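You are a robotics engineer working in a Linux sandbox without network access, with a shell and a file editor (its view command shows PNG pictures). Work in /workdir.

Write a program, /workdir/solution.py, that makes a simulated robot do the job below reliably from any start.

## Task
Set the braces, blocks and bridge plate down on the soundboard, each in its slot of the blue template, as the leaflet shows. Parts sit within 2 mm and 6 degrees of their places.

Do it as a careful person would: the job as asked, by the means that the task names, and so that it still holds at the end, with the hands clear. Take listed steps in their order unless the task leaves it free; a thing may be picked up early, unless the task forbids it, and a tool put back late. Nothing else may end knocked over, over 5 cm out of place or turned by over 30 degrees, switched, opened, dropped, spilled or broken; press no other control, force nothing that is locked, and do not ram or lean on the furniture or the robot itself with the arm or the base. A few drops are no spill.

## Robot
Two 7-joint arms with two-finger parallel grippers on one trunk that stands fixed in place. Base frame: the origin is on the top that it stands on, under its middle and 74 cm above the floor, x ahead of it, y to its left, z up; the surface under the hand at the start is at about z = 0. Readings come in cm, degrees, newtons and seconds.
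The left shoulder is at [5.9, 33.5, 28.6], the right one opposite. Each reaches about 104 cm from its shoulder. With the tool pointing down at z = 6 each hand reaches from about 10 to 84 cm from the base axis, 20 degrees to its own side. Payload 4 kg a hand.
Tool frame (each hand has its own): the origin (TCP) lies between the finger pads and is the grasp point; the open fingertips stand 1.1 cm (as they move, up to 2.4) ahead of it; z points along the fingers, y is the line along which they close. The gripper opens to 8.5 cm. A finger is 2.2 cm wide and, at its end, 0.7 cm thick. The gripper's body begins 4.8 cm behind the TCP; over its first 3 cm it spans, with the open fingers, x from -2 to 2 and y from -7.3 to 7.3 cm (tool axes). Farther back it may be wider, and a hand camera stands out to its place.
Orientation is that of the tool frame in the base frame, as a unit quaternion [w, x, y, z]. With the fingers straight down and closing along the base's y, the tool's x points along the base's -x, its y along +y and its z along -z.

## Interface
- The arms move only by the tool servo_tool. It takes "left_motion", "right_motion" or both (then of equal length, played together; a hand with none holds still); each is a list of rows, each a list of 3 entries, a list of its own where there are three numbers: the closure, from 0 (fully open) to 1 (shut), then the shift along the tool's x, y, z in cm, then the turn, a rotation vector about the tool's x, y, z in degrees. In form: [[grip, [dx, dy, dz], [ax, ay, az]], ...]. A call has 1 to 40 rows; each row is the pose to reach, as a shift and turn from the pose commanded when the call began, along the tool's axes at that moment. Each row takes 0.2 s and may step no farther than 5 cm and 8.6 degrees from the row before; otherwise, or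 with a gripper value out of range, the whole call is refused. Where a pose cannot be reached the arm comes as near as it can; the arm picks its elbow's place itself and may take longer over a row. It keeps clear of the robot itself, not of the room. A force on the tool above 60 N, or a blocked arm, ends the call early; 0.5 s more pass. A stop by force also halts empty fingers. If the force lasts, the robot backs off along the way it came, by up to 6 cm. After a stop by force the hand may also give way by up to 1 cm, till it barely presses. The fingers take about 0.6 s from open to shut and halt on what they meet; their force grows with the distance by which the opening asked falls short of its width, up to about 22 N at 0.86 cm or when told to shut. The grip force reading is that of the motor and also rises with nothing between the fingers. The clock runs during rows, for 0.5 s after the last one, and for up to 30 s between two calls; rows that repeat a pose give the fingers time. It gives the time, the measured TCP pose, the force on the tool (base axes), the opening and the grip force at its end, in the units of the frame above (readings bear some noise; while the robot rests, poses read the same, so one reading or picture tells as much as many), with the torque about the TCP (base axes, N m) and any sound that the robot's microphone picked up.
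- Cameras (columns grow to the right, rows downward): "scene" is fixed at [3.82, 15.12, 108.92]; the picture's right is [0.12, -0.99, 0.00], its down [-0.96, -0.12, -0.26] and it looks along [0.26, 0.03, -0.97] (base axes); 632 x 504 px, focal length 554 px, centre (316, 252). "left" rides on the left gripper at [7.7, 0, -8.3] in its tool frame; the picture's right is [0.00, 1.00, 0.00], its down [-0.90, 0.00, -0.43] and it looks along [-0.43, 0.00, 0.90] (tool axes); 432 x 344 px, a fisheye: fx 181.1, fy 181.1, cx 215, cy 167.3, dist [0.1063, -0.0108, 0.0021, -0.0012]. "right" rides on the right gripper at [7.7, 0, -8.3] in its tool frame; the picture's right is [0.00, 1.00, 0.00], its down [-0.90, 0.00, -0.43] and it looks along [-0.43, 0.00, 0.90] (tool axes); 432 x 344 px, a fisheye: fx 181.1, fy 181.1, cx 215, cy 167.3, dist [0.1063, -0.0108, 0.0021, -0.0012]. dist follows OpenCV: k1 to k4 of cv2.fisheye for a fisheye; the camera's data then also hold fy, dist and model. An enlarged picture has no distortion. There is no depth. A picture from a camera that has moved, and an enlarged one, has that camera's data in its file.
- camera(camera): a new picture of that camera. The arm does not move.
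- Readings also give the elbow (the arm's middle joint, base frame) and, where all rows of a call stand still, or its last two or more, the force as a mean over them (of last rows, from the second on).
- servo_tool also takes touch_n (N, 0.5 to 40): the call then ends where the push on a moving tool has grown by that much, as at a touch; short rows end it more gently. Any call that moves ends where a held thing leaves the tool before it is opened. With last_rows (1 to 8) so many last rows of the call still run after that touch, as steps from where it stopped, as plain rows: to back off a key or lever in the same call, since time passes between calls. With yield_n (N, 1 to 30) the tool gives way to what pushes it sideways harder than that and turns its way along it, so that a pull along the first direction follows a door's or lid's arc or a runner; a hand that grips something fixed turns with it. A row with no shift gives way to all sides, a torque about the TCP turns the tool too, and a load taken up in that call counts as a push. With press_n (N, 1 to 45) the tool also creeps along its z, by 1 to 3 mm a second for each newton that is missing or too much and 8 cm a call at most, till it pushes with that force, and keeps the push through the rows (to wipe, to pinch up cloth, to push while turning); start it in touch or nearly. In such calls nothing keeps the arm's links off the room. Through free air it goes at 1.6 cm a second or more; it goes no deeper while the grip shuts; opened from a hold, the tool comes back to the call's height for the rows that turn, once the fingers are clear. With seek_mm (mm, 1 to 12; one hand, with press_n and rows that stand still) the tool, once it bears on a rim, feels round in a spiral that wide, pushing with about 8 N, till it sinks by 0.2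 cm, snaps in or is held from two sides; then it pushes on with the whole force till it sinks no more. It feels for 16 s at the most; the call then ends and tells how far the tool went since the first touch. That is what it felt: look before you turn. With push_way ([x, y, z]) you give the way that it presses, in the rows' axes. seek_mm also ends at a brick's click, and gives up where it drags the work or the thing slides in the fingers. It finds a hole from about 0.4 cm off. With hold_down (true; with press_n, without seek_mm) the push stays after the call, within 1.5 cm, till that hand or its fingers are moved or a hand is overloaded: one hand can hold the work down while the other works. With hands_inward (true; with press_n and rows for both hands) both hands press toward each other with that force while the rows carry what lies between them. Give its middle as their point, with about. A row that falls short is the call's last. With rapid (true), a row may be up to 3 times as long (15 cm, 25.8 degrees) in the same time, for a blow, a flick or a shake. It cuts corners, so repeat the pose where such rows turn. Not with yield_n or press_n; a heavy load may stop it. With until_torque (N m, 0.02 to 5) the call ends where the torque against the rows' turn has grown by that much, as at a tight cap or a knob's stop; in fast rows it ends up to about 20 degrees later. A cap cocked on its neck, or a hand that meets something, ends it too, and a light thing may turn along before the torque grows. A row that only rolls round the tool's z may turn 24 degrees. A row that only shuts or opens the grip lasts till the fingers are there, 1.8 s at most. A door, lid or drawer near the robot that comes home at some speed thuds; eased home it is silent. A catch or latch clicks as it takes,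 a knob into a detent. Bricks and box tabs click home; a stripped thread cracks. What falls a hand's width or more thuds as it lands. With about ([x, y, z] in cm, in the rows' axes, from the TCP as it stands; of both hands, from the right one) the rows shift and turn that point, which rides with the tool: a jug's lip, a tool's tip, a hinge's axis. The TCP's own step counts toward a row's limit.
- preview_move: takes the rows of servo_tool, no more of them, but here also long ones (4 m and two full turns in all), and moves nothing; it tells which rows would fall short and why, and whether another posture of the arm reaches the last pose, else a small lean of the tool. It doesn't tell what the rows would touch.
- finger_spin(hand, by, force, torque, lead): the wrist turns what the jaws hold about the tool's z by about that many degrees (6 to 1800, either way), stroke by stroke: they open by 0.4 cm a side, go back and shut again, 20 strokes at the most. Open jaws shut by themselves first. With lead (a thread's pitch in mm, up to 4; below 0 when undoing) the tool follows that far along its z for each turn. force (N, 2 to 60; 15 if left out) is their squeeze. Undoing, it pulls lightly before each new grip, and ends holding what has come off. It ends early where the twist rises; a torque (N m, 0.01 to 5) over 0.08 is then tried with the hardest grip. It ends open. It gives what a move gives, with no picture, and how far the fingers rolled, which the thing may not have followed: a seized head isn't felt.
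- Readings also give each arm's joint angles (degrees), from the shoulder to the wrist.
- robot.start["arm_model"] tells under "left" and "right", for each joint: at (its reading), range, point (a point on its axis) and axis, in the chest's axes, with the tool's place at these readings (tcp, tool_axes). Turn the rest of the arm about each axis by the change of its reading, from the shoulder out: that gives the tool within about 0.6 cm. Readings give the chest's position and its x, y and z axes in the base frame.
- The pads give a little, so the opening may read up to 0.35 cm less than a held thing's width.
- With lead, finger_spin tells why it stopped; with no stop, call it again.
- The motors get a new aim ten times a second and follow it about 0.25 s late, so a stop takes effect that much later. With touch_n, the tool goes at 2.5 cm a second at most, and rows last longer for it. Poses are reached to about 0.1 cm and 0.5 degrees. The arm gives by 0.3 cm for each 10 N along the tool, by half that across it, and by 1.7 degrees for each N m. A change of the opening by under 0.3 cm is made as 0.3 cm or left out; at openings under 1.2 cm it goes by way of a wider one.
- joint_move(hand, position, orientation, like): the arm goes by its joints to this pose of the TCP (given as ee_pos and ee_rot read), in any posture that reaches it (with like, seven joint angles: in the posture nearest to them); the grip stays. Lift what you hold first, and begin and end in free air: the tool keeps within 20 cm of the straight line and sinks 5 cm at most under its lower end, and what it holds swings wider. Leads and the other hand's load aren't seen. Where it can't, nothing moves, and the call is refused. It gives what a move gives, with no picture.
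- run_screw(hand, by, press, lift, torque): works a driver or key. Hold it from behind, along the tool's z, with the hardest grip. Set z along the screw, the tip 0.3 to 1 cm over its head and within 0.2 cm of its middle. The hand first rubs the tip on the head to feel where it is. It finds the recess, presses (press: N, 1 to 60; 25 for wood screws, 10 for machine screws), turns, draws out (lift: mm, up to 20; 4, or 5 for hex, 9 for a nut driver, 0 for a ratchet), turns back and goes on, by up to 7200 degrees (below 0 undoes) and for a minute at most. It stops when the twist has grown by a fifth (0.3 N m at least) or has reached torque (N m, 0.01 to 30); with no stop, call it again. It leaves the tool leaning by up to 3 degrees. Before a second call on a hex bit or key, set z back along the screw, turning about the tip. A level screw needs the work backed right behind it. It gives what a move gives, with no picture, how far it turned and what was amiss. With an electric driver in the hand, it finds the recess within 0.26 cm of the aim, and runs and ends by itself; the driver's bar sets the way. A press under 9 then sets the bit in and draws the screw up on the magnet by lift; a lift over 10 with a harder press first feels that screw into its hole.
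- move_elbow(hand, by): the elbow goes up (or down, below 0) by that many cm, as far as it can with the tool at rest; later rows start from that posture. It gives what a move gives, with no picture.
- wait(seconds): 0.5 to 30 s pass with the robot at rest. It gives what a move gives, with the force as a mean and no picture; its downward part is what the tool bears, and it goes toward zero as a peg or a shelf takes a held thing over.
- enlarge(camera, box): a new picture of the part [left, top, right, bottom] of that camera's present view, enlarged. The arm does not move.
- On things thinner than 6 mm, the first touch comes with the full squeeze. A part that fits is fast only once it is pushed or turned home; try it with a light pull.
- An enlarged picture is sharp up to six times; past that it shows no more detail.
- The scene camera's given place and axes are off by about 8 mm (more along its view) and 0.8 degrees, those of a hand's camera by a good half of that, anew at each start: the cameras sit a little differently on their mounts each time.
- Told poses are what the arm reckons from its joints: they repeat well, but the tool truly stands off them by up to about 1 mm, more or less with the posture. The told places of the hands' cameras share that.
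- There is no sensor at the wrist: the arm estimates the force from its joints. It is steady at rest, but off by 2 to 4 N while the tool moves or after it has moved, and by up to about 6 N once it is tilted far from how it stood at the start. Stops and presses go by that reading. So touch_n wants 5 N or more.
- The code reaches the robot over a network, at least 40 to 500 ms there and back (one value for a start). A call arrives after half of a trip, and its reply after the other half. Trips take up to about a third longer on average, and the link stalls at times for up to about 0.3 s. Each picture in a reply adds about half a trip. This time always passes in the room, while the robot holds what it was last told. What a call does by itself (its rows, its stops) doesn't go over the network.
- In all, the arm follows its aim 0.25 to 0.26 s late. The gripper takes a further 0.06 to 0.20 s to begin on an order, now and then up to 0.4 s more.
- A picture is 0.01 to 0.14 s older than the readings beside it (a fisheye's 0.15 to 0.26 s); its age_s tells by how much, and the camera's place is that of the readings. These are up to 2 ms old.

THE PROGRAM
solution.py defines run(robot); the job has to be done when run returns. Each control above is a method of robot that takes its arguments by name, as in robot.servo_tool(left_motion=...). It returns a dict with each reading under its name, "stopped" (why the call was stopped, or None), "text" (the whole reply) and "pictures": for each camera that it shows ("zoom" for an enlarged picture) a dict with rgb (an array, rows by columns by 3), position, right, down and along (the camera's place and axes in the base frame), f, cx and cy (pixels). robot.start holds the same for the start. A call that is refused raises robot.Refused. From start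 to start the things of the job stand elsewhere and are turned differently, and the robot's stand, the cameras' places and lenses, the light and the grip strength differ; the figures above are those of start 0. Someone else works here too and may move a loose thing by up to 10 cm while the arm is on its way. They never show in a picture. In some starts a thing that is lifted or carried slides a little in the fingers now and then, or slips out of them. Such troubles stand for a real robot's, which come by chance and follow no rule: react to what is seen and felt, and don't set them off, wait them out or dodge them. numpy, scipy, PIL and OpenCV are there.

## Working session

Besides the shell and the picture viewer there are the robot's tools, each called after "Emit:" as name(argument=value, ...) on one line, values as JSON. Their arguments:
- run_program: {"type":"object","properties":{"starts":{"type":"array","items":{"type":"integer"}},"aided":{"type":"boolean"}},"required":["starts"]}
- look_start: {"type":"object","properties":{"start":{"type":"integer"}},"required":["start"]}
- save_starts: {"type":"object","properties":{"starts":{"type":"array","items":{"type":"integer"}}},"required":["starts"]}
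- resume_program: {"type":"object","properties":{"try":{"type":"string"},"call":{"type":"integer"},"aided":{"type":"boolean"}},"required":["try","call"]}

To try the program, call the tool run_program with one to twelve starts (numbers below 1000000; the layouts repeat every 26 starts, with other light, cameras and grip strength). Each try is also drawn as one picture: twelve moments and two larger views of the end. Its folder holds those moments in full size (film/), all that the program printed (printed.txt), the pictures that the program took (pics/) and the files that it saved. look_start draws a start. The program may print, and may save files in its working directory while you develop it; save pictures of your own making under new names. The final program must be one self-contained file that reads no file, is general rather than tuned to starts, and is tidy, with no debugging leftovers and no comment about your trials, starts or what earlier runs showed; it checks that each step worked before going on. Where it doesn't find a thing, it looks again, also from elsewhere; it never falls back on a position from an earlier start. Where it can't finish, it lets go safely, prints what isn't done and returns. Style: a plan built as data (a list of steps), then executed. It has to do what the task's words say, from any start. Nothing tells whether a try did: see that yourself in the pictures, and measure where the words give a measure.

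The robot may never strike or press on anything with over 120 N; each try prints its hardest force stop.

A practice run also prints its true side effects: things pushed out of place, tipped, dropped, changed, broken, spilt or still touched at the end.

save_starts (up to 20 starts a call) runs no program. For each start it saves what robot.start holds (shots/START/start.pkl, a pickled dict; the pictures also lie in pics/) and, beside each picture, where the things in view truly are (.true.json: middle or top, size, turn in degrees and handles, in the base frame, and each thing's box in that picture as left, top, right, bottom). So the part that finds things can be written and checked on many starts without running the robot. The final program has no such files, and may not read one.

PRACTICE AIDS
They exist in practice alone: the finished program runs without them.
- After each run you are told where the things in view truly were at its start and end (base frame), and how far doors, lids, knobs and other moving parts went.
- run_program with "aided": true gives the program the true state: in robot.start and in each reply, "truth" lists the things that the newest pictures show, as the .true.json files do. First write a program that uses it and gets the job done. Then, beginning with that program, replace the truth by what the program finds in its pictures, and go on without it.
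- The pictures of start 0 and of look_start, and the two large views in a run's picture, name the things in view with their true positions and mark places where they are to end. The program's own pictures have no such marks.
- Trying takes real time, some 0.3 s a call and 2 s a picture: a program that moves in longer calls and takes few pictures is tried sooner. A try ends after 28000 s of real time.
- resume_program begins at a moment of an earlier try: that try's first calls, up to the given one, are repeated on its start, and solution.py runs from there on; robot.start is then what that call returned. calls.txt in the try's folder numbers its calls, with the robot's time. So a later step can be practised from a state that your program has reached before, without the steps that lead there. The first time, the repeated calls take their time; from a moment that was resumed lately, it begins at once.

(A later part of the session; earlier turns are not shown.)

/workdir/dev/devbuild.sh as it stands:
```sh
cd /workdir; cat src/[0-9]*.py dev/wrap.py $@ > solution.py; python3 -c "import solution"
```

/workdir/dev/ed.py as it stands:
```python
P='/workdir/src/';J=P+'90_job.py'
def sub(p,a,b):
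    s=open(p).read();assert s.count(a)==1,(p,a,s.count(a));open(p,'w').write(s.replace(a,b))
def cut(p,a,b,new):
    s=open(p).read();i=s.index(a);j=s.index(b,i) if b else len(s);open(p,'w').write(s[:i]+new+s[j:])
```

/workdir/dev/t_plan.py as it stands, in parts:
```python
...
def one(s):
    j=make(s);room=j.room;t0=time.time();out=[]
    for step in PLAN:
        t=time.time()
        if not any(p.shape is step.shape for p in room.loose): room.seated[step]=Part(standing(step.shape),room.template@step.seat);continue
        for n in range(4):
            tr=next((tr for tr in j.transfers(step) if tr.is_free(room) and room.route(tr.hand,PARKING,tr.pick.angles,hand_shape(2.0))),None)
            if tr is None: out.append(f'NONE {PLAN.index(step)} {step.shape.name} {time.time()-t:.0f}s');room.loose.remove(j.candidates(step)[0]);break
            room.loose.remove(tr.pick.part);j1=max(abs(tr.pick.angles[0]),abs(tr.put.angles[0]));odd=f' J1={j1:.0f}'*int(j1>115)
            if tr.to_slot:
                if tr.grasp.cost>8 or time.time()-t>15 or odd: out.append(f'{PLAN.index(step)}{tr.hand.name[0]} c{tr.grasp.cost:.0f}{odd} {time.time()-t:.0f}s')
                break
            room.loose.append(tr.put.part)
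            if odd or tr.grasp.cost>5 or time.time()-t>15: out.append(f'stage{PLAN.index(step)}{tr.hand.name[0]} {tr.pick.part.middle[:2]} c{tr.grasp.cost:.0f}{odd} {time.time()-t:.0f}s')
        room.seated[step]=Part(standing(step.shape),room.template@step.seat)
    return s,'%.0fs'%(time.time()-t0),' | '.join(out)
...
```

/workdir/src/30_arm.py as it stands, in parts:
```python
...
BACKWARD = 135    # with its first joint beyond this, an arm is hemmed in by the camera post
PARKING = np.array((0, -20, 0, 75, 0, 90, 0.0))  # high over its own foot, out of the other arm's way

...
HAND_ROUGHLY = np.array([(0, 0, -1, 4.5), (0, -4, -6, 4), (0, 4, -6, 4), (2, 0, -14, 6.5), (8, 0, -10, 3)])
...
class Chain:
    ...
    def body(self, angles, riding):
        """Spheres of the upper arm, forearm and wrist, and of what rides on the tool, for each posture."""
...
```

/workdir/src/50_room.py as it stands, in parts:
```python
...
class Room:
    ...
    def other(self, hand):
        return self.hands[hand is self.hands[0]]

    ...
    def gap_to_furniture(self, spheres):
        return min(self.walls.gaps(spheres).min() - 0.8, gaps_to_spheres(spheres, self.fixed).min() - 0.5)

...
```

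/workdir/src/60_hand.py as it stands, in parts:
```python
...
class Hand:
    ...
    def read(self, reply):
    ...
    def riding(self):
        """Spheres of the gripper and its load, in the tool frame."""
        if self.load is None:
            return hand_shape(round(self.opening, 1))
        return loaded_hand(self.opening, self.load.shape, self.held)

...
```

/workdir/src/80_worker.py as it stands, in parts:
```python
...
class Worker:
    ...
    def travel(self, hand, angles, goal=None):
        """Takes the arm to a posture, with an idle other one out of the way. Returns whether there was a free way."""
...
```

```bash
cd /workdir; cat src/50_* src/60_*
```

```text
# ---------------------------------------------------------------- what stands in the way

LEAFLET_LEAN = 0.45  # cm backward for each cm of height
TRAVEL_FLOOR = 5.5   # over the tallest part
TRAVEL_ROOF = 92     # nothing is known of the room above
HOVER_FLOOR = TRAVEL_FLOOR + 1.5
TABLE_GRID = floor_grid(1.0)
JOINT_SWEEP = np.array((1, 1, 0.8, 0.8, 0.5, 0.5, 0.2))  # how much each joint moves the arm about


class Walls:
    """The walls and the leaflet, taken to stand where the wood of the table is seen to end."""

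    def __init__(self, views, template):
        grid = floor_grid(0.5)
        seen = np.any([is_wood(view.colours(view.project(grid))) for view in views], axis=0)
        _, labels = cv2.connectedComponents(cv2.morphologyEx(seen.astype(np.uint8), cv2.MORPH_OPEN, None))
        by_board = np.linalg.norm(grid - template[:3, 3], axis=2) < 18
        table = labels == np.argmax(np.bincount(labels[by_board], minlength=2)[1:]) + 1
        askew = wrap(heading(template[:2, 0]), 90)
        self.sides = [self.side(grid[table], flat(0, 0, 0, askew + way)) for way in (0, 90, -90)]
        ends = np.where(table, grid[..., 0], -99).max(axis=0)
        ends = cv2.morphologyEx(ends[None], cv2.MORPH_CLOSE, np.ones((1, 5)))[0]
        inside = (ends > template[0, 3] + 10) & (grid[0, :, 1] < self.sides[1][1] - 6)
        self.leaflet = np.c_[ends, grid[0, :, 1]][inside][::2]

    @staticmethod
    def side(points, frame):
        """The line along the frame's x that the wood reaches over 12 cm at least: normal and offset."""
        ahead, aside, _ = local(frame, points).T
        strips = np.round(aside)
        return frame[:3, 0], sorted(ahead[strips == strip].max() for strip in np.unique(strips))[-12]

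    def gaps(self, spheres):
        x, y, z, radius = spheres.T
        gaps = np.min([offset - spheres[:, :3] @ normal for normal, offset in self.sides], axis=0) - radius
        near = x + radius + 3 > self.leaflet[:, 0].min() + LEAFLET_LEAN * z
        ahead = self.leaflet[:, 0] + (LEAFLET_LEAN * z - x)[near, None]
        apart = np.hypot(np.maximum(ahead, 0) / np.hypot(1, LEAFLET_LEAN), self.leaflet[:, 1] - y[near, None])
        gaps[near] = np.minimum(gaps[near], apart.min(axis=1) - radius[near])
        return gaps


def gaps_to_box(spheres, foot, size):
    """How far each sphere is from a box, given by the middle of its underside."""
    beyond = abs(local(foot, spheres[:, :3]) - (0, 0, size[2] / 2)) - np.divide(size, 2)
    return np.linalg.norm(np.maximum(beyond, 0), axis=1) + np.minimum(beyond.max(axis=1), 0) - spheres[:, 3]


def gaps_to_spheres(spheres, others):
    return (cdist(spheres[:, :3], others[:, :3]) - others[:, 3]).min(axis=1) - spheres[:, 3]


class Room:
    """All that is known to stand about. Its gaps are what is left over a safety margin."""

    def __init__(self, hands, template, walls):
        self.hands, self.template, self.walls = hands, template, walls
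        self.fixed = np.vstack([CAMERA_POST] + [hand.chain.column for hand in hands])
        self.loose, self.seated, self.chance = [], {}, np.random.default_rng(0)
        self.rests = None  # the plate's rest, in a list, once the plate has been seen
        self.votes = np.zeros(TABLE_GRID.shape[:2], int)  # for and against each spot being bare
        self.bare = self.votes > 0

    @property
    def parts(self):
        return self.loose + list(self.seated.values())

    def other(self, hand):
        return self.hands[hand is self.hands[0]]

    def boxes(self, skip=None):
        return ([(part.foot, part.stance.size) for part in self.parts if part is not skip]
                + [(foot, REST_SIZE) for foot in self.rests or []])

    def rest_corners(self, larger=0.2):
        return [move(foot, cuboid(*np.add(REST_SIZE, larger))) for foot in self.rests or []]

    def hiding(self, pale, *but):
        """The corners of the parts that may hide pale or dark wood: the plate is too flat to hide a brace."""
        return [part.corners for part in self.parts if part not in but and not (pale and part.shape is PLATE)]

    def on_board(self, points):
        return BOARD.under(local(self.template, points))

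    def is_blocked(self, step):
        corners = move(self.template @ step.seat, step.shape.corners)
        return gaps_to_spheres(as_spheres(corners), self.fixed).min() < -0.2

    def in_bounds(self, point):
        """Whether a place is worth a look: inside the walls, and near the board or on the table beyond its tail."""
        x, y, _ = local(self.template, point)
        return -70 < x < 33 and abs(y) < 42 and self.walls.gaps(as_spheres(point))[0] > 0

    def rested(self, part):
        """The part, let down onto whatever is under it."""
        level = flat(*part.foot[:2, 3], 0, heading(part.foot[:2, 0]))
        if part.shape is PLATE and self.rests is None and not self.on_board(part.middle):
            return replace(part, foot=raised(level, REST_SIZE[2]))
        runs = np.linspace(-1, 1, 41) * (part.stance.size[0] / 2 - 0.3)
        points = move(level, np.outer(runs, (1, 0, 0)))
        spots = local(self.template, points)
        tops = np.max([area.top * area.under(spots) for area in LAYERS], axis=0)
        for foot, size in self.boxes():
            under = (abs(local(foot, points)[:, :2]) < np.divide(size[:2], 2)).all(axis=1)
            tops[under] = np.maximum(tops[under], foot[2, 3] + size[2])
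        slopes = np.linspace(-0.5, 0.5, 201)
        lifts = (tops - np.outer(slopes, runs)).max(axis=1)
        best = np.argmin(lifts + 0.01 * abs(slopes))
        return replace(part, foot=raised(level, lifts[best]) @ pose(turn=(0, -heading((1, slopes[best])), 0)))

    def gap_to_furniture(self, spheres):
        return min(self.walls.gaps(spheres).min() - 0.8, gaps_to_spheres(spheres, self.fixed).min() - 0.5)

    def gap_to_parts(self, spheres, skip=None):
        return min((gaps_to_box(spheres, *box).min() for box in self.boxes(skip)), default=np.inf)

    def gap_to_boxes(self, spheres, skip=None):
        """To the parts and the board."""
        spots = local(self.template, spheres[:, :3])
        gaps = [np.hypot(area.distance(spots), np.maximum(spheres[:, 2] - area.top, 0)) - spheres[:, 3]
                for area in LAYERS]
        return min(np.min(gaps), self.gap_to_parts(spheres, skip))

    def gap_to_things(self, spheres, skip=None):
        """To the parts, the board and the table."""
        low = spheres[spheres[:, 2] - spheres[:, 3] < 9]
        return min(self.gap_to_boxes(low, skip), lowest(low)) - 0.08 if len(low) else 3.0

    def without(self, *parts):
        room = copy.copy(self)
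        room.loose = [other for other in self.loose if other not in parts]
        return room

    def vote(self, votes):
        """Keeps the map of table that is bare all round. It ends with the board's neck: other work may lie beyond."""
        self.votes += votes
        ours = local(self.template, TABLE_GRID)[..., 0] < BOARD_CORNERS[:, 0].max()
        bare = np.uint8((self.votes > 0) & ours & ~self.on_board(TABLE_GRID))
        self.bare = cv2.erode(bare, None, iterations=2, borderValue=0) > 0

    def bare_spots(self):
        return TABLE_GRID[::3, ::3][self.bare[::3, ::3]]

    def is_bare(self, spheres):
        cells = (spheres[:, :2] - TABLE_GRID[0, 0, :2]).round().astype(int).clip(0, np.subtract(self.bare.shape, 1))
        return self.bare[tuple(cells.T)].all()

    def gap_in_travel(self, hand, postures, riding, other_at=PARKING):
        spheres = hand.chain.body(postures, riding).reshape(-1, 4)
        other = self.other(hand)
        other = other.chain.body(other_at, HAND_ROUGHLY if other.load is None else other.riding)[0]
        return min(self.gap_to_furniture(spheres), lowest(spheres) - TRAVEL_FLOOR, TRAVEL_ROOF - spheres[:, 2].max(),
                   gaps_to_spheres(spheres, other).min() - 2)

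    def route(self, hand, start, goal, *setting):
        """The postures by which the arm gets from `start` to `goal` in straight joint moves; or None.

        Where the straight move is not free, two random trees grow toward each other.
        """
        needed = min(1.0, self.gap_in_travel(hand, [start, goal], *setting)) - 0.25

        def free(a, b):
            postures = np.linspace(a, b, int(abs(a - b).max() / 2.5) + 2)[::-1]
            if hand.refused and cdist(postures[:-1], hand.refused).min() < 6:
                return False
            return all(self.gap_in_travel(hand, postures[first::4], *setting) > needed for first in (0, 2, 1, 3)
                       if first < len(postures))

        def grow(ways, aim):
            """Adds steps toward `aim` to a tree. Returns the way there, if it gets there."""
            way = ways[np.argmin(np.linalg.norm(([way[-1] for way in ways] - aim) * JOINT_SWEEP, axis=1))]
            for stop in np.linspace(way[-1], aim, int(np.linalg.norm((way[-1] - aim) * JOINT_SWEEP) / 12) + 2)[1:]:
                if not free(way[-1], stop):
                    return None
                way = way + [stop]
                ways.append(way)
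            return way

        if free(start, goal):
            return [goal]
        if not free(goal, goal):
            return None
        trees, chance = ([[start]], [[goal]]), self.chance
        for attempt in range(1500):
            own, other = trees[attempt % 2], trees[1 - attempt % 2]
            near = chance.choice([own[chance.integers(len(own))][-1], start + chance.random() * (goal - start)])
            count = len(own)
            grow(own, np.clip(near + chance.normal(0, min(10 + attempt / 5, 35), 7), *hand.chain.handy_range))
            joined = grow(other, own[-1][-1]) if len(own) > count else None
            if joined:
                way = (own[-1] + joined[-2::-1])[::-1 if attempt % 2 else 1]
                stops, index = [], 0
                while index < len(way) - 1:
                    index = next(ahead for ahead in range(len(way) - 1, index, -1)
                                 if ahead == index + 1 or free(way[index], way[ahead]))
                    stops.append(way[index])
                return stops
        return None


# ---------------------------------------------------------------- driving a hand

class Trouble(Exception):
    """Something did not go as it should; the step may be tried again, after a look at the place `near`."""

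    def __init__(self, why, near=None):
        super().__init__(why)
        self.near = near


class Slip(Trouble):
    """A part has turned in the fingers, or has left them."""


class Hand:
    """An arm with its gripper and camera, and the latest readings of it."""

    def __init__(self, robot, name):
        start = robot.start
        self.robot, self.name = robot, name
        self.chain = Chain(start["arm_model"][name], from_axes(start["chest position"], start["chest axes"]))
        self.camera = Camera(start["pictures"][name])
        self.asked, self.refused = FULL_OPENING, []  # the opening asked for, and postures that the arm refused
        self.load, self.held, self.span = None, None, 0  # the part in the hand, its pose there and its width
        self.read(start)
        self.aim = self.tool
        self.overview = View(start["pictures"][name], self.camera, self.tool)

    def read(self, reply):
        axes = Rotation.from_quat(np.roll(reply[f"{self.name}_ee_rot"], -1)).as_matrix().T
        self.tool = from_axes(reply[f"{self.name}_ee_pos"], axes)
        self.angles = np.array(reply[f"{self.name}_joint angles"], float)
        self.opening = reply[f"{self.name}_gripper_width"]
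        self.force = np.array(reply[f"{self.name}_force"], float)
        self.stopped = reply["stopped"]
        if self.stopped:
            self.aim = self.tool
        if self.load is not None and self.opening < self.span - 0.35:
            name, self.span = self.load.shape.name, self.opening
            if self.opening > 0.37:
                raise Slip(f"the {name} turned in the fingers", near=self.tool[:3, 3])
            self.load = None
            raise Slip(f"the {name} slipped out of the fingers", near=self.tool[:3, 3])

    @property
    def riding(self):
        """Spheres of the gripper and its load, in the tool frame."""
        if self.load is None:
            return hand_shape(round(self.opening, 1))
        return loaded_hand(self.opening, self.load.shape, self.held)

    def play(self, poses, **options):
        """Goes through the poses, a row each. Returns whether the call ran to its end."""
        steps = [inv(self.aim) @ goal for goal in poses]
        rows = [[1 - self.asked / FULL_OPENING, step[:3, 3].tolist(), turn_of(step).tolist()] for step in steps]
        reply = self.robot.servo_tool(**{f"{self.name}_motion": rows}, **options)
        self.aim = poses[-1]
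        self.read(reply)
        return not self.stopped

    def slide(self, goal, stride=1.5, **options):
        """Goes straight to `goal`, by `stride` cm a row at most."""
        distance, angle = gap_between(self.aim, goal)
        count = min(40, int(max(distance / stride, angle / 4)) + 1)
        return self.play([between(self.aim, goal, (row + 1) / count) for row in range(count)], **options)

    def set_opening(self, opening):
        self.asked = min(opening, FULL_OPENING)
        self.play([self.aim])

    def grip(self, part, width):
        """Closes gently on a part where it is that wide. Returns whether the fingers found it so."""
        for opening in (width + 0.3, width - 0.2, 0):
            self.set_opening(opening)
        self.span = self.opening
        either = part.shape.notch_z > 0 and not part.facing_known  # of the two cross braces
        return abs(self.opening - width) < 0.14 + 0.2 * either

    def release(self, opening):
        self.load = None
        self.set_opening(opening)

    def swing(self, angles, goal, leg=50):
        """Goes by the joints to the pose `goal` in the posture `angles`. Returns whether the arm took the way.

        The legs are short enough to be straight; where the arm refuses one, it is offered shorter ones.
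        """
        count = int(abs((angles - self.angles) * (1, 1, 1, 1, 1, 1, 0.4)).max() / leg) + 1
        for share, like in enumerate(np.linspace(self.angles, angles, count + 1)[1:], 1):
            aim = goal if share == count else self.chain.forward(like)[0]
            try:
                reply = self.robot.joint_move(
                    hand=self.name, position=aim[:3, 3].tolist(), like=like.tolist(),
                    orientation=np.roll(Rotation.from_matrix(aim[:3, :3]).as_quat(), 1).tolist())
            except self.robot.Refused:
                if leg > 15:
                    return self.swing(angles, goal, 15)
                self.refused.append(like)
                return False
            self.aim = aim
            self.read(reply)
            if self.stopped:
                raise Trouble(f"the {self.name} arm was stopped: {self.stopped}")
            if np.linalg.norm(np.subtract(*self.chain.forward([self.angles, like])[1][:, 3])) > ELBOW_ROOM:
                self.refused.append(like)
                return False
        return True

    def over(self, goal):
        """Goes level till the tool stands over `goal`."""
        self.slide(raised(goal, self.aim[2, 3] - goal[2, 3]))

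    def settle(self, goal):
        """Goes to `goal`, and makes up for half of what the arm falls short while that is much."""
        self.slide(goal)
        for _ in range(3):
            distance, angle = gap_between(self.tool, goal)
            if distance < 0.06 and angle < 0.25:
                break
            self.play([self.aim @ inv(self.tool) @ between(self.tool, goal, 0.5)])
            self.aim = goal

    def rise(self):
        """Goes straight up to the height of travel."""
        lacking = HOVER_FLOOR - lowest(placed(self.tool, self.riding))
        if lacking > 1:
            self.slide(raised(self.aim, lacking))

    def look_round(self):
        """Takes a new whole picture from higher up."""
        self.slide(raised(self.aim, 5))
        self.read(self.robot.wait(seconds=0.5))
        self.overview = View(self.robot.camera(camera=self.name)["pictures"][self.name], self.camera, self.tool)

    def pixels(self, tool, points):
        """Where points show in the whole picture, with the tool at that pose."""
        return self.overview.project(move(self.overview.tool, local(tool, points)))

    def look(self, points):
        """Comes to rest and takes an enlarged picture of the points, as far as the camera sees them."""
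        self.read(self.robot.wait(seconds=0.5))
        pixels, size = self.pixels(self.tool, points), self.overview.rgb.shape[1::-1]
        low, high = np.clip([pixels.min(axis=0), pixels.max(axis=0)], (95, 0), (size[0] - 95, 235))
        side = max(*(high - low), 72)
        corner = np.clip((low + high - side) / 2, 0, np.subtract(size, side))
        reply = self.robot.enlarge(camera=self.name, box=np.r_[corner, corner + side].astype(int).tolist())
        return View(reply["pictures"]["zoom"], self.camera, self.tool)
```

```bash
cd /workdir; cat src/80_*
```

```text
# ---------------------------------------------------------------- moving about and looking

LOOKS = 70  # places that one search may go to


def around(points, radius):
    """The corners of a level square round each point."""
    return (np.reshape(points, (-1, 1, 3)) + rectangle(2 * radius, 2 * radius, 0)).reshape(-1, 3)


def side_offsets(part, sides):
    """Where a camera may stand, from the part, to see it from those sides."""
    return [part.foot[:3, :3] @ (x, side * y, z) for x, y, z in ((0, 17, 19), (9, 17, 20), (-9, 17, 20), (0, 15, 26))
            for side in sides]


class Worker:
    """Moves the arms through the room and keeps what is known of it up to date."""

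    def __init__(self, robot):
        self.hands = [Hand(robot, name) for name in ("left", "right")]
        template = self.find_template(robot)
        self.room = Room(self.hands, template, Walls([hand.overview for hand in self.hands], template))
        self.able = []       # the hands whose cameras are calibrated
        self.hints = []      # the points of each thing that showed but could not be made out
        self.suspect = None  # where a part was lost
        self.begun = False   # a part has been touched
        self.unsure = False  # something went wrong that may have disturbed the seated parts

    def find_template(self, robot):
        """The template's rough pose, from the hands' cameras or else from the fixed one."""
        for _ in range(3):
            template = spot_template([hand.overview for hand in self.hands])
            if template is None:
                picture = robot.camera(camera="scene")["pictures"]["scene"]
                template = spot_template([View(picture, Camera(picture), pose(picture["position"] - LENS))])
            if template is not None:
                return template
            for hand in self.hands:
                hand.look_round()
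        raise Trouble("the template is not to be seen")

    def travel(self, hand, angles, goal=None):
        """Takes the arm to a posture, with an idle other one out of the way. Returns whether there was a free way."""
        other = self.room.other(hand)
        if angles is not PARKING and other.load is None:
            self.park(other)
        goal = hand.chain.forward(angles)[0] if goal is None else goal
        for _ in range(4):
            stops = self.room.route(hand, hand.angles, angles, hand.riding, other.angles)
            if stops is None:
                break
            if all(hand.swing(stop, goal if stop is angles else hand.chain.forward(stop)[0]) for stop in stops):
                return True
        return False

    def park(self, hand):
        if abs(hand.angles - PARKING).max() > 15 and not self.travel(hand, PARKING):
            raise Trouble(f"the {hand.name} arm has no free way to its rest")

    def look(self, hand, points):
        view = hand.look(points)
        other = self.room.other(hand)
        view.hidden = view.behind(np.vstack([
            self.room.fixed, hand.chain.body(hand.angles, hand_shape(round(hand.opening, 1)))[0],
            other.chain.body(other.angles, HAND_ROUGHLY)[0]]))
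        view.hidden[[0, -1]] = view.hidden[:, [0, -1]] = 1
        return view

    def viewpoints(self, hand, target, eyes, yaws):
        """Yields postures that put the camera at one of the eyes, with the target in plain sight."""
        for pitch, swivel, eye in itertools.product((0, 20, -20, 40), SWIVELS[:3], eyes):
            if gaps_to_spheres(beads(eye, target + 2 * unit(eye - target), 0, 1), self.room.fixed).min() < 0:
                continue
            goals = [pose(eye) @ tool_turn(yaw, pitch) @ pose(-LENS) for yaw in yaws]
            askew = [np.linalg.norm((hand.pixels(goal, target) - (215, 110)) / (110, 65)) for goal in goals]
            postures = [hand.chain.posture(goal, swivel) for goal, off in zip(goals, askew) if off < 1]
            postures = [angles for angles in postures
                        if angles is not None and abs(angles[0]) < BACKWARD
                        and self.room.gap_in_travel(hand, angles, hand.riding) > 0.5]
            if postures:
                yield min(postures, key=lambda angles: abs(angles - hand.angles).max())

    def face(self, target, offsets, hands=None, yaws=range(0, 360, 30)):
        """Takes a camera to one of the offsets from the target, the earlier the better. Returns its hand, or None."""
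        for hand in hands or self.hands_for(target):
            for angles in itertools.islice(self.viewpoints(hand, target, [target + way for way in offsets], yaws), 3):
                if self.travel(hand, angles):
                    return hand
        return None

    def hands_for(self, point):
        """The hands with a calibrated camera, the handier for that place first."""
        return sorted(self.able, key=lambda hand: np.linalg.norm(point - hand.chain.shoulder)
                      + 25 * (abs(hand.angles - PARKING).max() < 15))

    def calibrate(self, hand, turned):
        """Finds how the hand's camera sits, from views of the template that are turned against each other."""
        room, views = self.room, []
        inward = heading(hand.chain.shoulder - room.template[:3, 3])
        offsets = [(0, 0, 26)] + [move(flat(0, 0, 0, inward + way), (9, 0, 25)) for way in (180, 0, 90, -90)]
        for turn, x, y in ((-135, -6, 0), (-45, 5, 3), (45, -6, 0), (135, 5, -3)):
            target = move(room.template, (x, y, 0))
            if self.face(target, offsets, [hand], [inward + turned + turn + by for by in (0, 20, -20)]):
                views.append(self.look(hand, around(target, 20)))
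        template = calibrate(views, room.template, [part.corners for part in room.parts]) if len(views) > 1 else None
        if template is not None:
            self.able.append(hand)
            room.template, room.walls = template, Walls([each.overview for each in self.hands], template)
            for view in views:
                self.note(view)

    def review(self, wood, part):
        """Checks a known part against the wood that a view shows. Returns whether the view casts doubt on it."""
        room, view, rested = self.room, wood.view, self.room.without(part).rested
        hiding = room.hiding(wood.pale, part) + (room.rest_corners() if wood.pale else [])
        wood, cover = wood.without(grown(view.cover(hiding), 2)), view.cover([part.corners])
        expected = cv2.countNonZero(cover & wood.clear)
        if not view.sees_well(part.middle) or expected < 150 or wood.shown(part) < 0.3:
            return False
        patch = wood.at(part)
        if len(patch.pixels) < 0.2 * expected or len(patch.rim) < 12:
            room.loose.remove(part)
            self.hints.append(part.middle[None])
            return False
        fitted = (patch.fitted if is_ready(part) and not part.tumbled else patch.refitted)(part, rested)
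        match = patch.match(fitted)
        own = patch.within(grown(cover, view.span(0.35, 3, 12)))  # where another one has come to touch it
        if match < 0.7 and len(own.rim) > max(12, 0.65 * own.border.sum()):
            if own.match(apart := own.fitted(part, rested)) > 0.75:
                fitted, match = apart, own.match(apart)
        if match < 0.5:
            return True
        part.stance, part.foot = fitted.stance, fitted.foot
        return False

    def sought(self, doubted):
        return [*self.missing(), *(part.shape.size[0] for part in doubted if part in self.room.loose)]

    def discover(self, patch, doubted):
        """Adds the part that a patch shows, in place of the doubted ones that it overlaps."""
        room, lost = self.room, self.sought(doubted) if self.begun else []
        part = patch.view.sees_well(patch.spot) and patch.recognised(room.without(*doubted).rested, lost)
        if not part:
            return None
        part.tumbled = self.begun or not is_ready(part)
        room.loose = [old for old in room.loose if old not in doubted or not patch.overlap(old)] + [part]
        if part.shape is PLATE and room.rests is None:
            room.rests = [] if room.on_board(part.middle) else [raised(part.foot, -REST_SIZE[2])]
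        return part

    def hint_at(self, patch):
        """Keeps the place of a patch that could not be made out, if its size is that of a part or a piece of one."""
        raised_spots, spots = (patch.view.on_plane(patch.pixels[::5], z) for z in (TEMPLATE_TOP + 0.5, 0.8))
        on_blue = TEMPLATE.under(local(self.room.template, raised_spots)).mean() > 0.5
        if (0.25 if on_blue else 0.8) < len(patch.pixels) * patch.view.grain(spots[0]) ** 2 < 80:
            self.hints.append(raised_spots if self.room.on_board(raised_spots).mean() > 0.5 else spots)

    def unexplained(self, wood, doubted, bridging):
        """The pieces of wood on the table that belong neither to a known part nor to the plate's rest."""
        room, view = self.room, wood.view
        rests = view.cover(room.rest_corners(0.8))
        pieces = wood.without(grown(view.cover(room.hiding(wood.pale, *doubted)), 2)).pieces(bridging)
        return [piece for piece in pieces
                if room.walls.gaps(as_spheres(piece.spot))[0] > 0.6 and rests[piece.mask > 0].mean() < 0.85]

    def untangle(self, pieces, doubted):
        """Looks for long braces among pieces of spruce that have run together or are cut apart."""
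        if pieces:
            for strip in replace(pieces[0], mask=np.max([piece.mask for piece in pieces], axis=0)).strips(3):
                if len(strip.pixels) and not self.discover(strip, doubted):
                    self.hint_at(strip)

    def note(self, view):
        """Brings the list of loose parts up to date with a view. Returns the parts that it casts doubt on."""
        room = self.room
        template = fit_template(view, room.template, [part.corners for part in room.parts])
        backdrop = BLUE_OR_PLATE if any(step.shape is PLATE for step in room.seated) else BLUE
        pale, dark = woods(view, room.template if template is None else template, backdrop)
        doubted = [part for part in list(room.loose) if self.review(pale if part.shape.pale else dark, part)]
        for wood, bridging in itertools.product((dark, pale), (3, 1)):
            if wood is pale and bridging == 1 and self.begun and max(self.sought(doubted), default=0) > 6:
                self.untangle(self.unexplained(wood, doubted, 1), doubted)
            for patch in self.unexplained(wood, doubted, bridging):
                if not self.discover(patch, doubted) and bridging == 1:
                    self.hint_at(patch)
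        known = grown(view.cover([part.corners for part in room.loose]), 2)
        colours = view.colours(view.project(TABLE_GRID))
        table = is_wood(colours) & (abs(paleness(colours)) < 0.02) | ~view.spared(known, TABLE_GRID)
        room.vote(np.where(table, 3, -1) * view.spared(view.hidden, TABLE_GRID))
        return [part for part in doubted if part in room.loose]

    def missing(self):
        """The lengths of the parts that are still to be set and have not been seen."""
        return (Counter(step.shape.size[0] for step in PLAN if step not in self.room.seated)
                - Counter(part.shape.size[0] for part in self.room.loose))

    def examine(self, spot, earlier_eyes):
        """Looks at a place from a new side, if possible with nothing fixed in front of it or behind it."""
        def crowding(offset):
            sight = np.linspace(np.r_[spot + offset, 0], np.r_[spot + (0, 0, 1), 5], 25)
            return -min(0, gaps_to_spheres(sight, self.room.fixed).min())

        offsets = [(0, 0, 30)] + [move(flat(0, 0, 0, way), (aside, 0, 27))
                                  for aside in (11, 19) for way in range(0, 360, 45)]
        offsets = [offset for offset in offsets if all(np.linalg.norm(spot + offset - eye) > 10 for eye in earlier_eyes)]
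        hand = self.face(spot, sorted(offsets, key=crowding)[:7])
        if hand:
            earlier = len(self.hints)
            self.note(self.look(hand, around(spot, 18)))
            near = [hint for hint in self.hints[earlier:] if np.linalg.norm(hint - spot, axis=1).min() < 5]
            for hint in sorted(near, key=len, reverse=True)[:2]:
                if self.missing():
                    self.note(self.look(hand, around(hint, 3)))
            earlier_eyes.append(move(hand.tool, LENS))

    def rub(self, hand, reach, shifts):
        """Presses the shut fingertips on a part and takes it through the level shifts. Returns whether it could."""
        hand.set_opening(0)
        if not self.travel(hand, reach.angles, reach.hover):
            return False
        hand.slide(raised(reach.tool, 2), touch_n=7)
        hand.slide(raised(reach.tool, -0.8), stride=0.25, touch_n=5)
        hand.play([shifted(hand.aim, shift) for shift in shifts], press_n=6, push_way=(-hand.tool[2, :3]).tolist())
        hand.rise()
        return True

    def drag(self, part, away=(0, 0, 0)):
        """Drags a part to where it has more room, if possible in the direction `away`. Returns whether it could."""
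        for hand in self.hands_for(part.middle):
            reach, shift = plan_drag(self.room, hand, part, away) or (None, None)
            if reach and self.rub(hand, reach, np.linspace((0, 0, 0), shift, 12)):
                self.unsure = True
                return True
        return False

    def stir(self, spot):
        """Drags what cannot be made out there by one end, if it can only be a lost part. Returns whether it did."""
        room = self.room
        hints = [hint for hint in self.hints if np.linalg.norm(hint.mean(axis=0) - spot) < 3 and len(hint) > 3]
        if not hints or not self.begun:
            return False
        hint = max(hints, key=len)
        way = max(hint - hint.mean(axis=0), key=np.linalg.norm)
        end = hint.mean(axis=0) + unit(way) * max(0, np.linalg.norm(way) - 1.5)
        ours = BOARD.distance(local(room.template, end)) < 1 or room.is_bare(as_spheres(end))
        return ours and self.drag(room.rested(Part(stances_of(SHORT_BRACE)[1], flat(*end, heading(way)))), unit(way))

    def search(self, steps):
        """Looks at what has not been made out, and over the table, till the parts for these steps are known.

        Any other part that has just been lost is looked for, too, for a while. Returns whether they are known.
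        """
        def found():
            return not any(step.shape.size[0] in self.missing() for step in steps)

        room, near, visits, eyes, stirs = self.room, self.suspect, [], [], 0
        grid = [move(room.template, (x, y, -TEMPLATE_TOP)) for x in range(-63, 28, 18) for y in range(-27, 28, 18)]
        self.hints += [] if near is None else [near * (1, 1, 0) + [(0, 0, 1)]]
        for look in range(LOOKS):
            if found() and (near is None or look > 8 or not self.missing()):
                break
            middle = np.mean([part.middle for part in room.loose] or [room.template[:3, 3]], axis=0)
            hinted = [spot for spot in (hint.mean(axis=0) for hint in self.hints) if room.gap_to_parts(as_spheres(spot)) > 0.5]
            spots = [(spot, toll) for spots, toll in ((hinted, 0), (grid, 14)) for spot in spots if room.in_bounds(spot)]
            repeats = [sum(np.linalg.norm(spot - visit) < 5 for visit in visits) for spot, _ in spots]
            costs = [toll + (10 + toll) * count + 1000 * (count > 2)
                     + np.linalg.norm(spot - (middle if near is None else near))
                     for (spot, toll), count in zip(spots, repeats)]
            (spot, toll), count = spots[np.argmin(costs)], repeats[np.argmin(costs)]
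            self.examine(spot, eyes if count else [])
            visits.append(spot)
            eyes += [move(hand.tool, LENS) for hand in self.hands]
            if count == 2 and not toll and stirs < 4 and not found() and self.stir(spot):
                stirs, visits, eyes = stirs + 1, [visit for visit in visits if np.linalg.norm(spot - visit) > 5], []
                self.hints = [hint for hint in self.hints if np.linalg.norm(hint.mean(axis=0) - spot) > 5] + [spot[None]]
        self.hints, self.suspect = [], None
        return found()

    def confirm(self, view, part):
        """Measures a part anew, as far as the view shows it."""
        before = part.frame
        doubted = self.note(view)
        distance, angle = gap_between(before, part.frame)
        if part in doubted:
            raise self.lost(part, f"the {part.shape.name} does not look as it did")
        if part not in self.room.loose or distance > 1.5 or angle > 20:
            raise Trouble(f"the {part.shape.name} is not where it was", near=part.middle)

    def lost(self, part, why):
        """Forgets where a part is, so that it is looked for anew. Returns the trouble."""
        self.room.loose.remove(part)
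        return Trouble(why, near=part.middle)

    def find_facing(self, part):
        """Looks at a brace from the side to see that it is upright, and of a cross brace which it is and how it faces."""
        mark = NOTCH_X if part.shape.notch_z else part.shape.size[0] / 2 - 0.5
        marks = move(part.frame, [(-mark, 0, 0.9), (mark, 0, 0.9)])
        offsets = [offset for offset in side_offsets(part, self.room.chance.permutation((1, -1))) if self.room.gap_to_boxes(
            np.vstack([beads(mark, part.middle + offset, 0.3, 0.3) for mark in marks]), skip=part) > 0]
        while part.unclear and (hand := self.face(part.middle, offsets)):
            view = self.look(hand, around(part.corners[:4], 2))
            self.confirm(view, part)
            part.tumbled = False
            if part.shape.notch_z:
                options = [Part(standing(shape), part.foot @ turn)
                           for shape in (WIDE_BRACE, SLIM_BRACE) for turn in (pose(), HALF_TURN)]
                *_, second, best = sorted(options, key=lambda option: notch_evidence(view, option))
                if notch_evidence(view, best) > max(0.025, 1.5 * notch_evidence(view, second)):
                    part.stance, part.foot, part.facing_known = best.stance, best.foot, True
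            offsets = [offset for offset in offsets if np.linalg.norm(part.middle + offset - view.eye[:3, 3]) > 4]
```

```bash
cd /workdir; cp -r src /tmp/src_bak10; cat > /tmp/e.py <<'EOF'
import glob
exec(open('/workdir/dev/ed.py').read())
F=lambda n:glob.glob(f'/workdir/src/{n}_*')[0]
sub(F(30),"PARKING = np.array((0, -20, 0, 75, 0, 90, 0.0))  # high over its own foot, out of the other arm's way",
"# Postures out of the other arm's way: high over its own foot or, next to a wall, turned inward.\nPARKINGS = np.array([(0, -20, 0, 75, 0, 90, 0), (30, 15, 0, 55, 0, 100, 0)], float)")
sub(F(50),"riding, other_at=PARKING):","riding, other_at=None):")
sub(F(50),"other = other.chain.body(other_at, HAND_ROUGHLY if other.load is None else other.riding)[0]",
"other = other.chain.body(other.parking if other_at is None else other_at,\n                                 HAND_ROUGHLY if other.load is None else other.riding)[0]")
sub(F(60),"        self.read(start)\n","        self.parking = PARKINGS[0]\n        self.read(start)\n")
sub(F(60),"    @property\n    def riding(self):","    @property\n    def parked(self):\n        return abs(self.angles - self.parking).max() < 15\n\n    @property\n    def riding(self):")
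sub(F(80),"if angles is not PARKING and","if angles is not hand.parking and")
sub(F(80),"if abs(hand.angles - PARKING).max() > 15 and not self.travel(hand, PARKING):","if not hand.parked and not self.travel(hand, hand.parking):")
sub(F(80),"""np.linalg.norm(point - hand.chain.shoulder)
                      + 25 * (abs(hand.angles - PARKING).max() < 15))""","np.linalg.norm(point - hand.chain.shoulder) + 25 * hand.parked)")
sub(F(80),"        self.able = []       #","""        for hand in self.hands:
            hand.parking = max(PARKINGS, key=lambda angles: min(
                0, self.room.gap_to_furniture(hand.chain.body(angles, HAND_ROUGHLY)[0])))
        self.able = []       #""")
sub('/workdir/dev/t_plan.py',"tr.hand,PARKING,","tr.hand,tr.hand.parking,")
EOF
python3 /tmp/e.py && sh dev/devbuild.sh && cat /tmp/d8.py && timeout 300 python3 /tmp/d8.py; grep -n "PARKING\|parking" -r src dev/*.py
```

```text
exec(open('/workdir/dev/offline.py').read())
for s in range(26):
    r=R();r.start=pickle.load(open(f'/workdir/shots/{s}/start.pkl','rb'));j=Job(r)
    print(s,[ (int(h.parking[0]),round(float(j.room.gap_in_travel(h,h.parking,h.riding)),1), j.room.route(h,h.angles,h.parking,h.riding) is not None) for h in j.hands],end='; ' if s%3<2 else '\n')
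0 [(0, 5.8, True), (0, 5.8, True)]; 1 [(0, 1.5, True), (0, 5.8, True)]; 2 [(0, 5.8, True), (0, 3.5, True)]
3 [(0, 2.0, True), (0, 5.9, True)]; 4 [(0, 5.9, True), (30, 3.2, True)]; 5 [(0, 3.0, True), (0, 5.8, True)]
6 [(0, 1.5, True), (0, 5.8, True)]; 7 [(0, 2.5, True), (0, 5.8, True)]; 8 [(0, 5.9, True), (0, 5.9, True)]
9 [(0, 1.5, True), (0, 5.9, True)]; 10 [(0, 2.0, True), (0, 5.8, True)]; 11 [(0, 1.9, True), (0, 5.9, True)]
12 [(0, 2.0, True), (0, 5.8, True)]; 13 [(0, 1.5, True), (0, 5.8, True)]; 14 [(0, 5.8, True), (0, 5.8, True)]
15 [(0, 5.9, True), (0, 5.9, True)]; 16 [(0, 1.0, True), (0, 5.8, True)]; 17 [(0, 5.8, True), (0, 5.8, True)]
18 [(0, 1.5, True), (0, 5.8, True)]; 19 [(0, 2.0, True), (0, 5.8, True)]; 20 [(0, 1.0, True), (0, 5.9, True)]
21 [(0, 5.9, True), (0, 5.9, True)]; 22 [(0, 2.0, True), (0, 5.9, True)]; 23 [(0, 5.8, True), (0, 5.8, True)]
24 [(0, 3.0, True), (0, 5.8, True)]; 25 [(0, 3.5, True), (0, 5.8, True)]; src/80_worker.py:27:            hand.parking = max(PARKINGS, key=lambda angles: min(
src/80_worker.py:51:        if angles is not hand.parking and other.load is None:
src/80_worker.py:63:        if not hand.parked and not self.travel(hand, hand.parking):
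src/60_hand.py:27:        self.parking = PARKINGS[0]
src/60_hand.py:50:        return abs(self.angles - self.parking).max() < 15
src/30_arm.py:12:PARKINGS = np.array([(0, -20, 0, 75, 0, 90, 0), (30, 15, 0, 55, 0, 100, 0)], float)
src/50_room.py:154:        other = other.chain.body(other.parking if other_at is None else other_at,
dev/offline.py:13:    for h in j.hands: h.angles=h.parking.copy();j.able.append(h)
dev/offline.py:29:        h.camera.offset,h.asked,h.aim=sn['hands'][h.name][:3];h.angles=h.parking.copy()
dev/t_plan.py:10:            tr=next((tr for tr in j.transfers(step) if tr.is_free(room) and room.route(tr.hand,tr.hand.parking,tr.pick.angles,hand_shape(2.0))),None)
```

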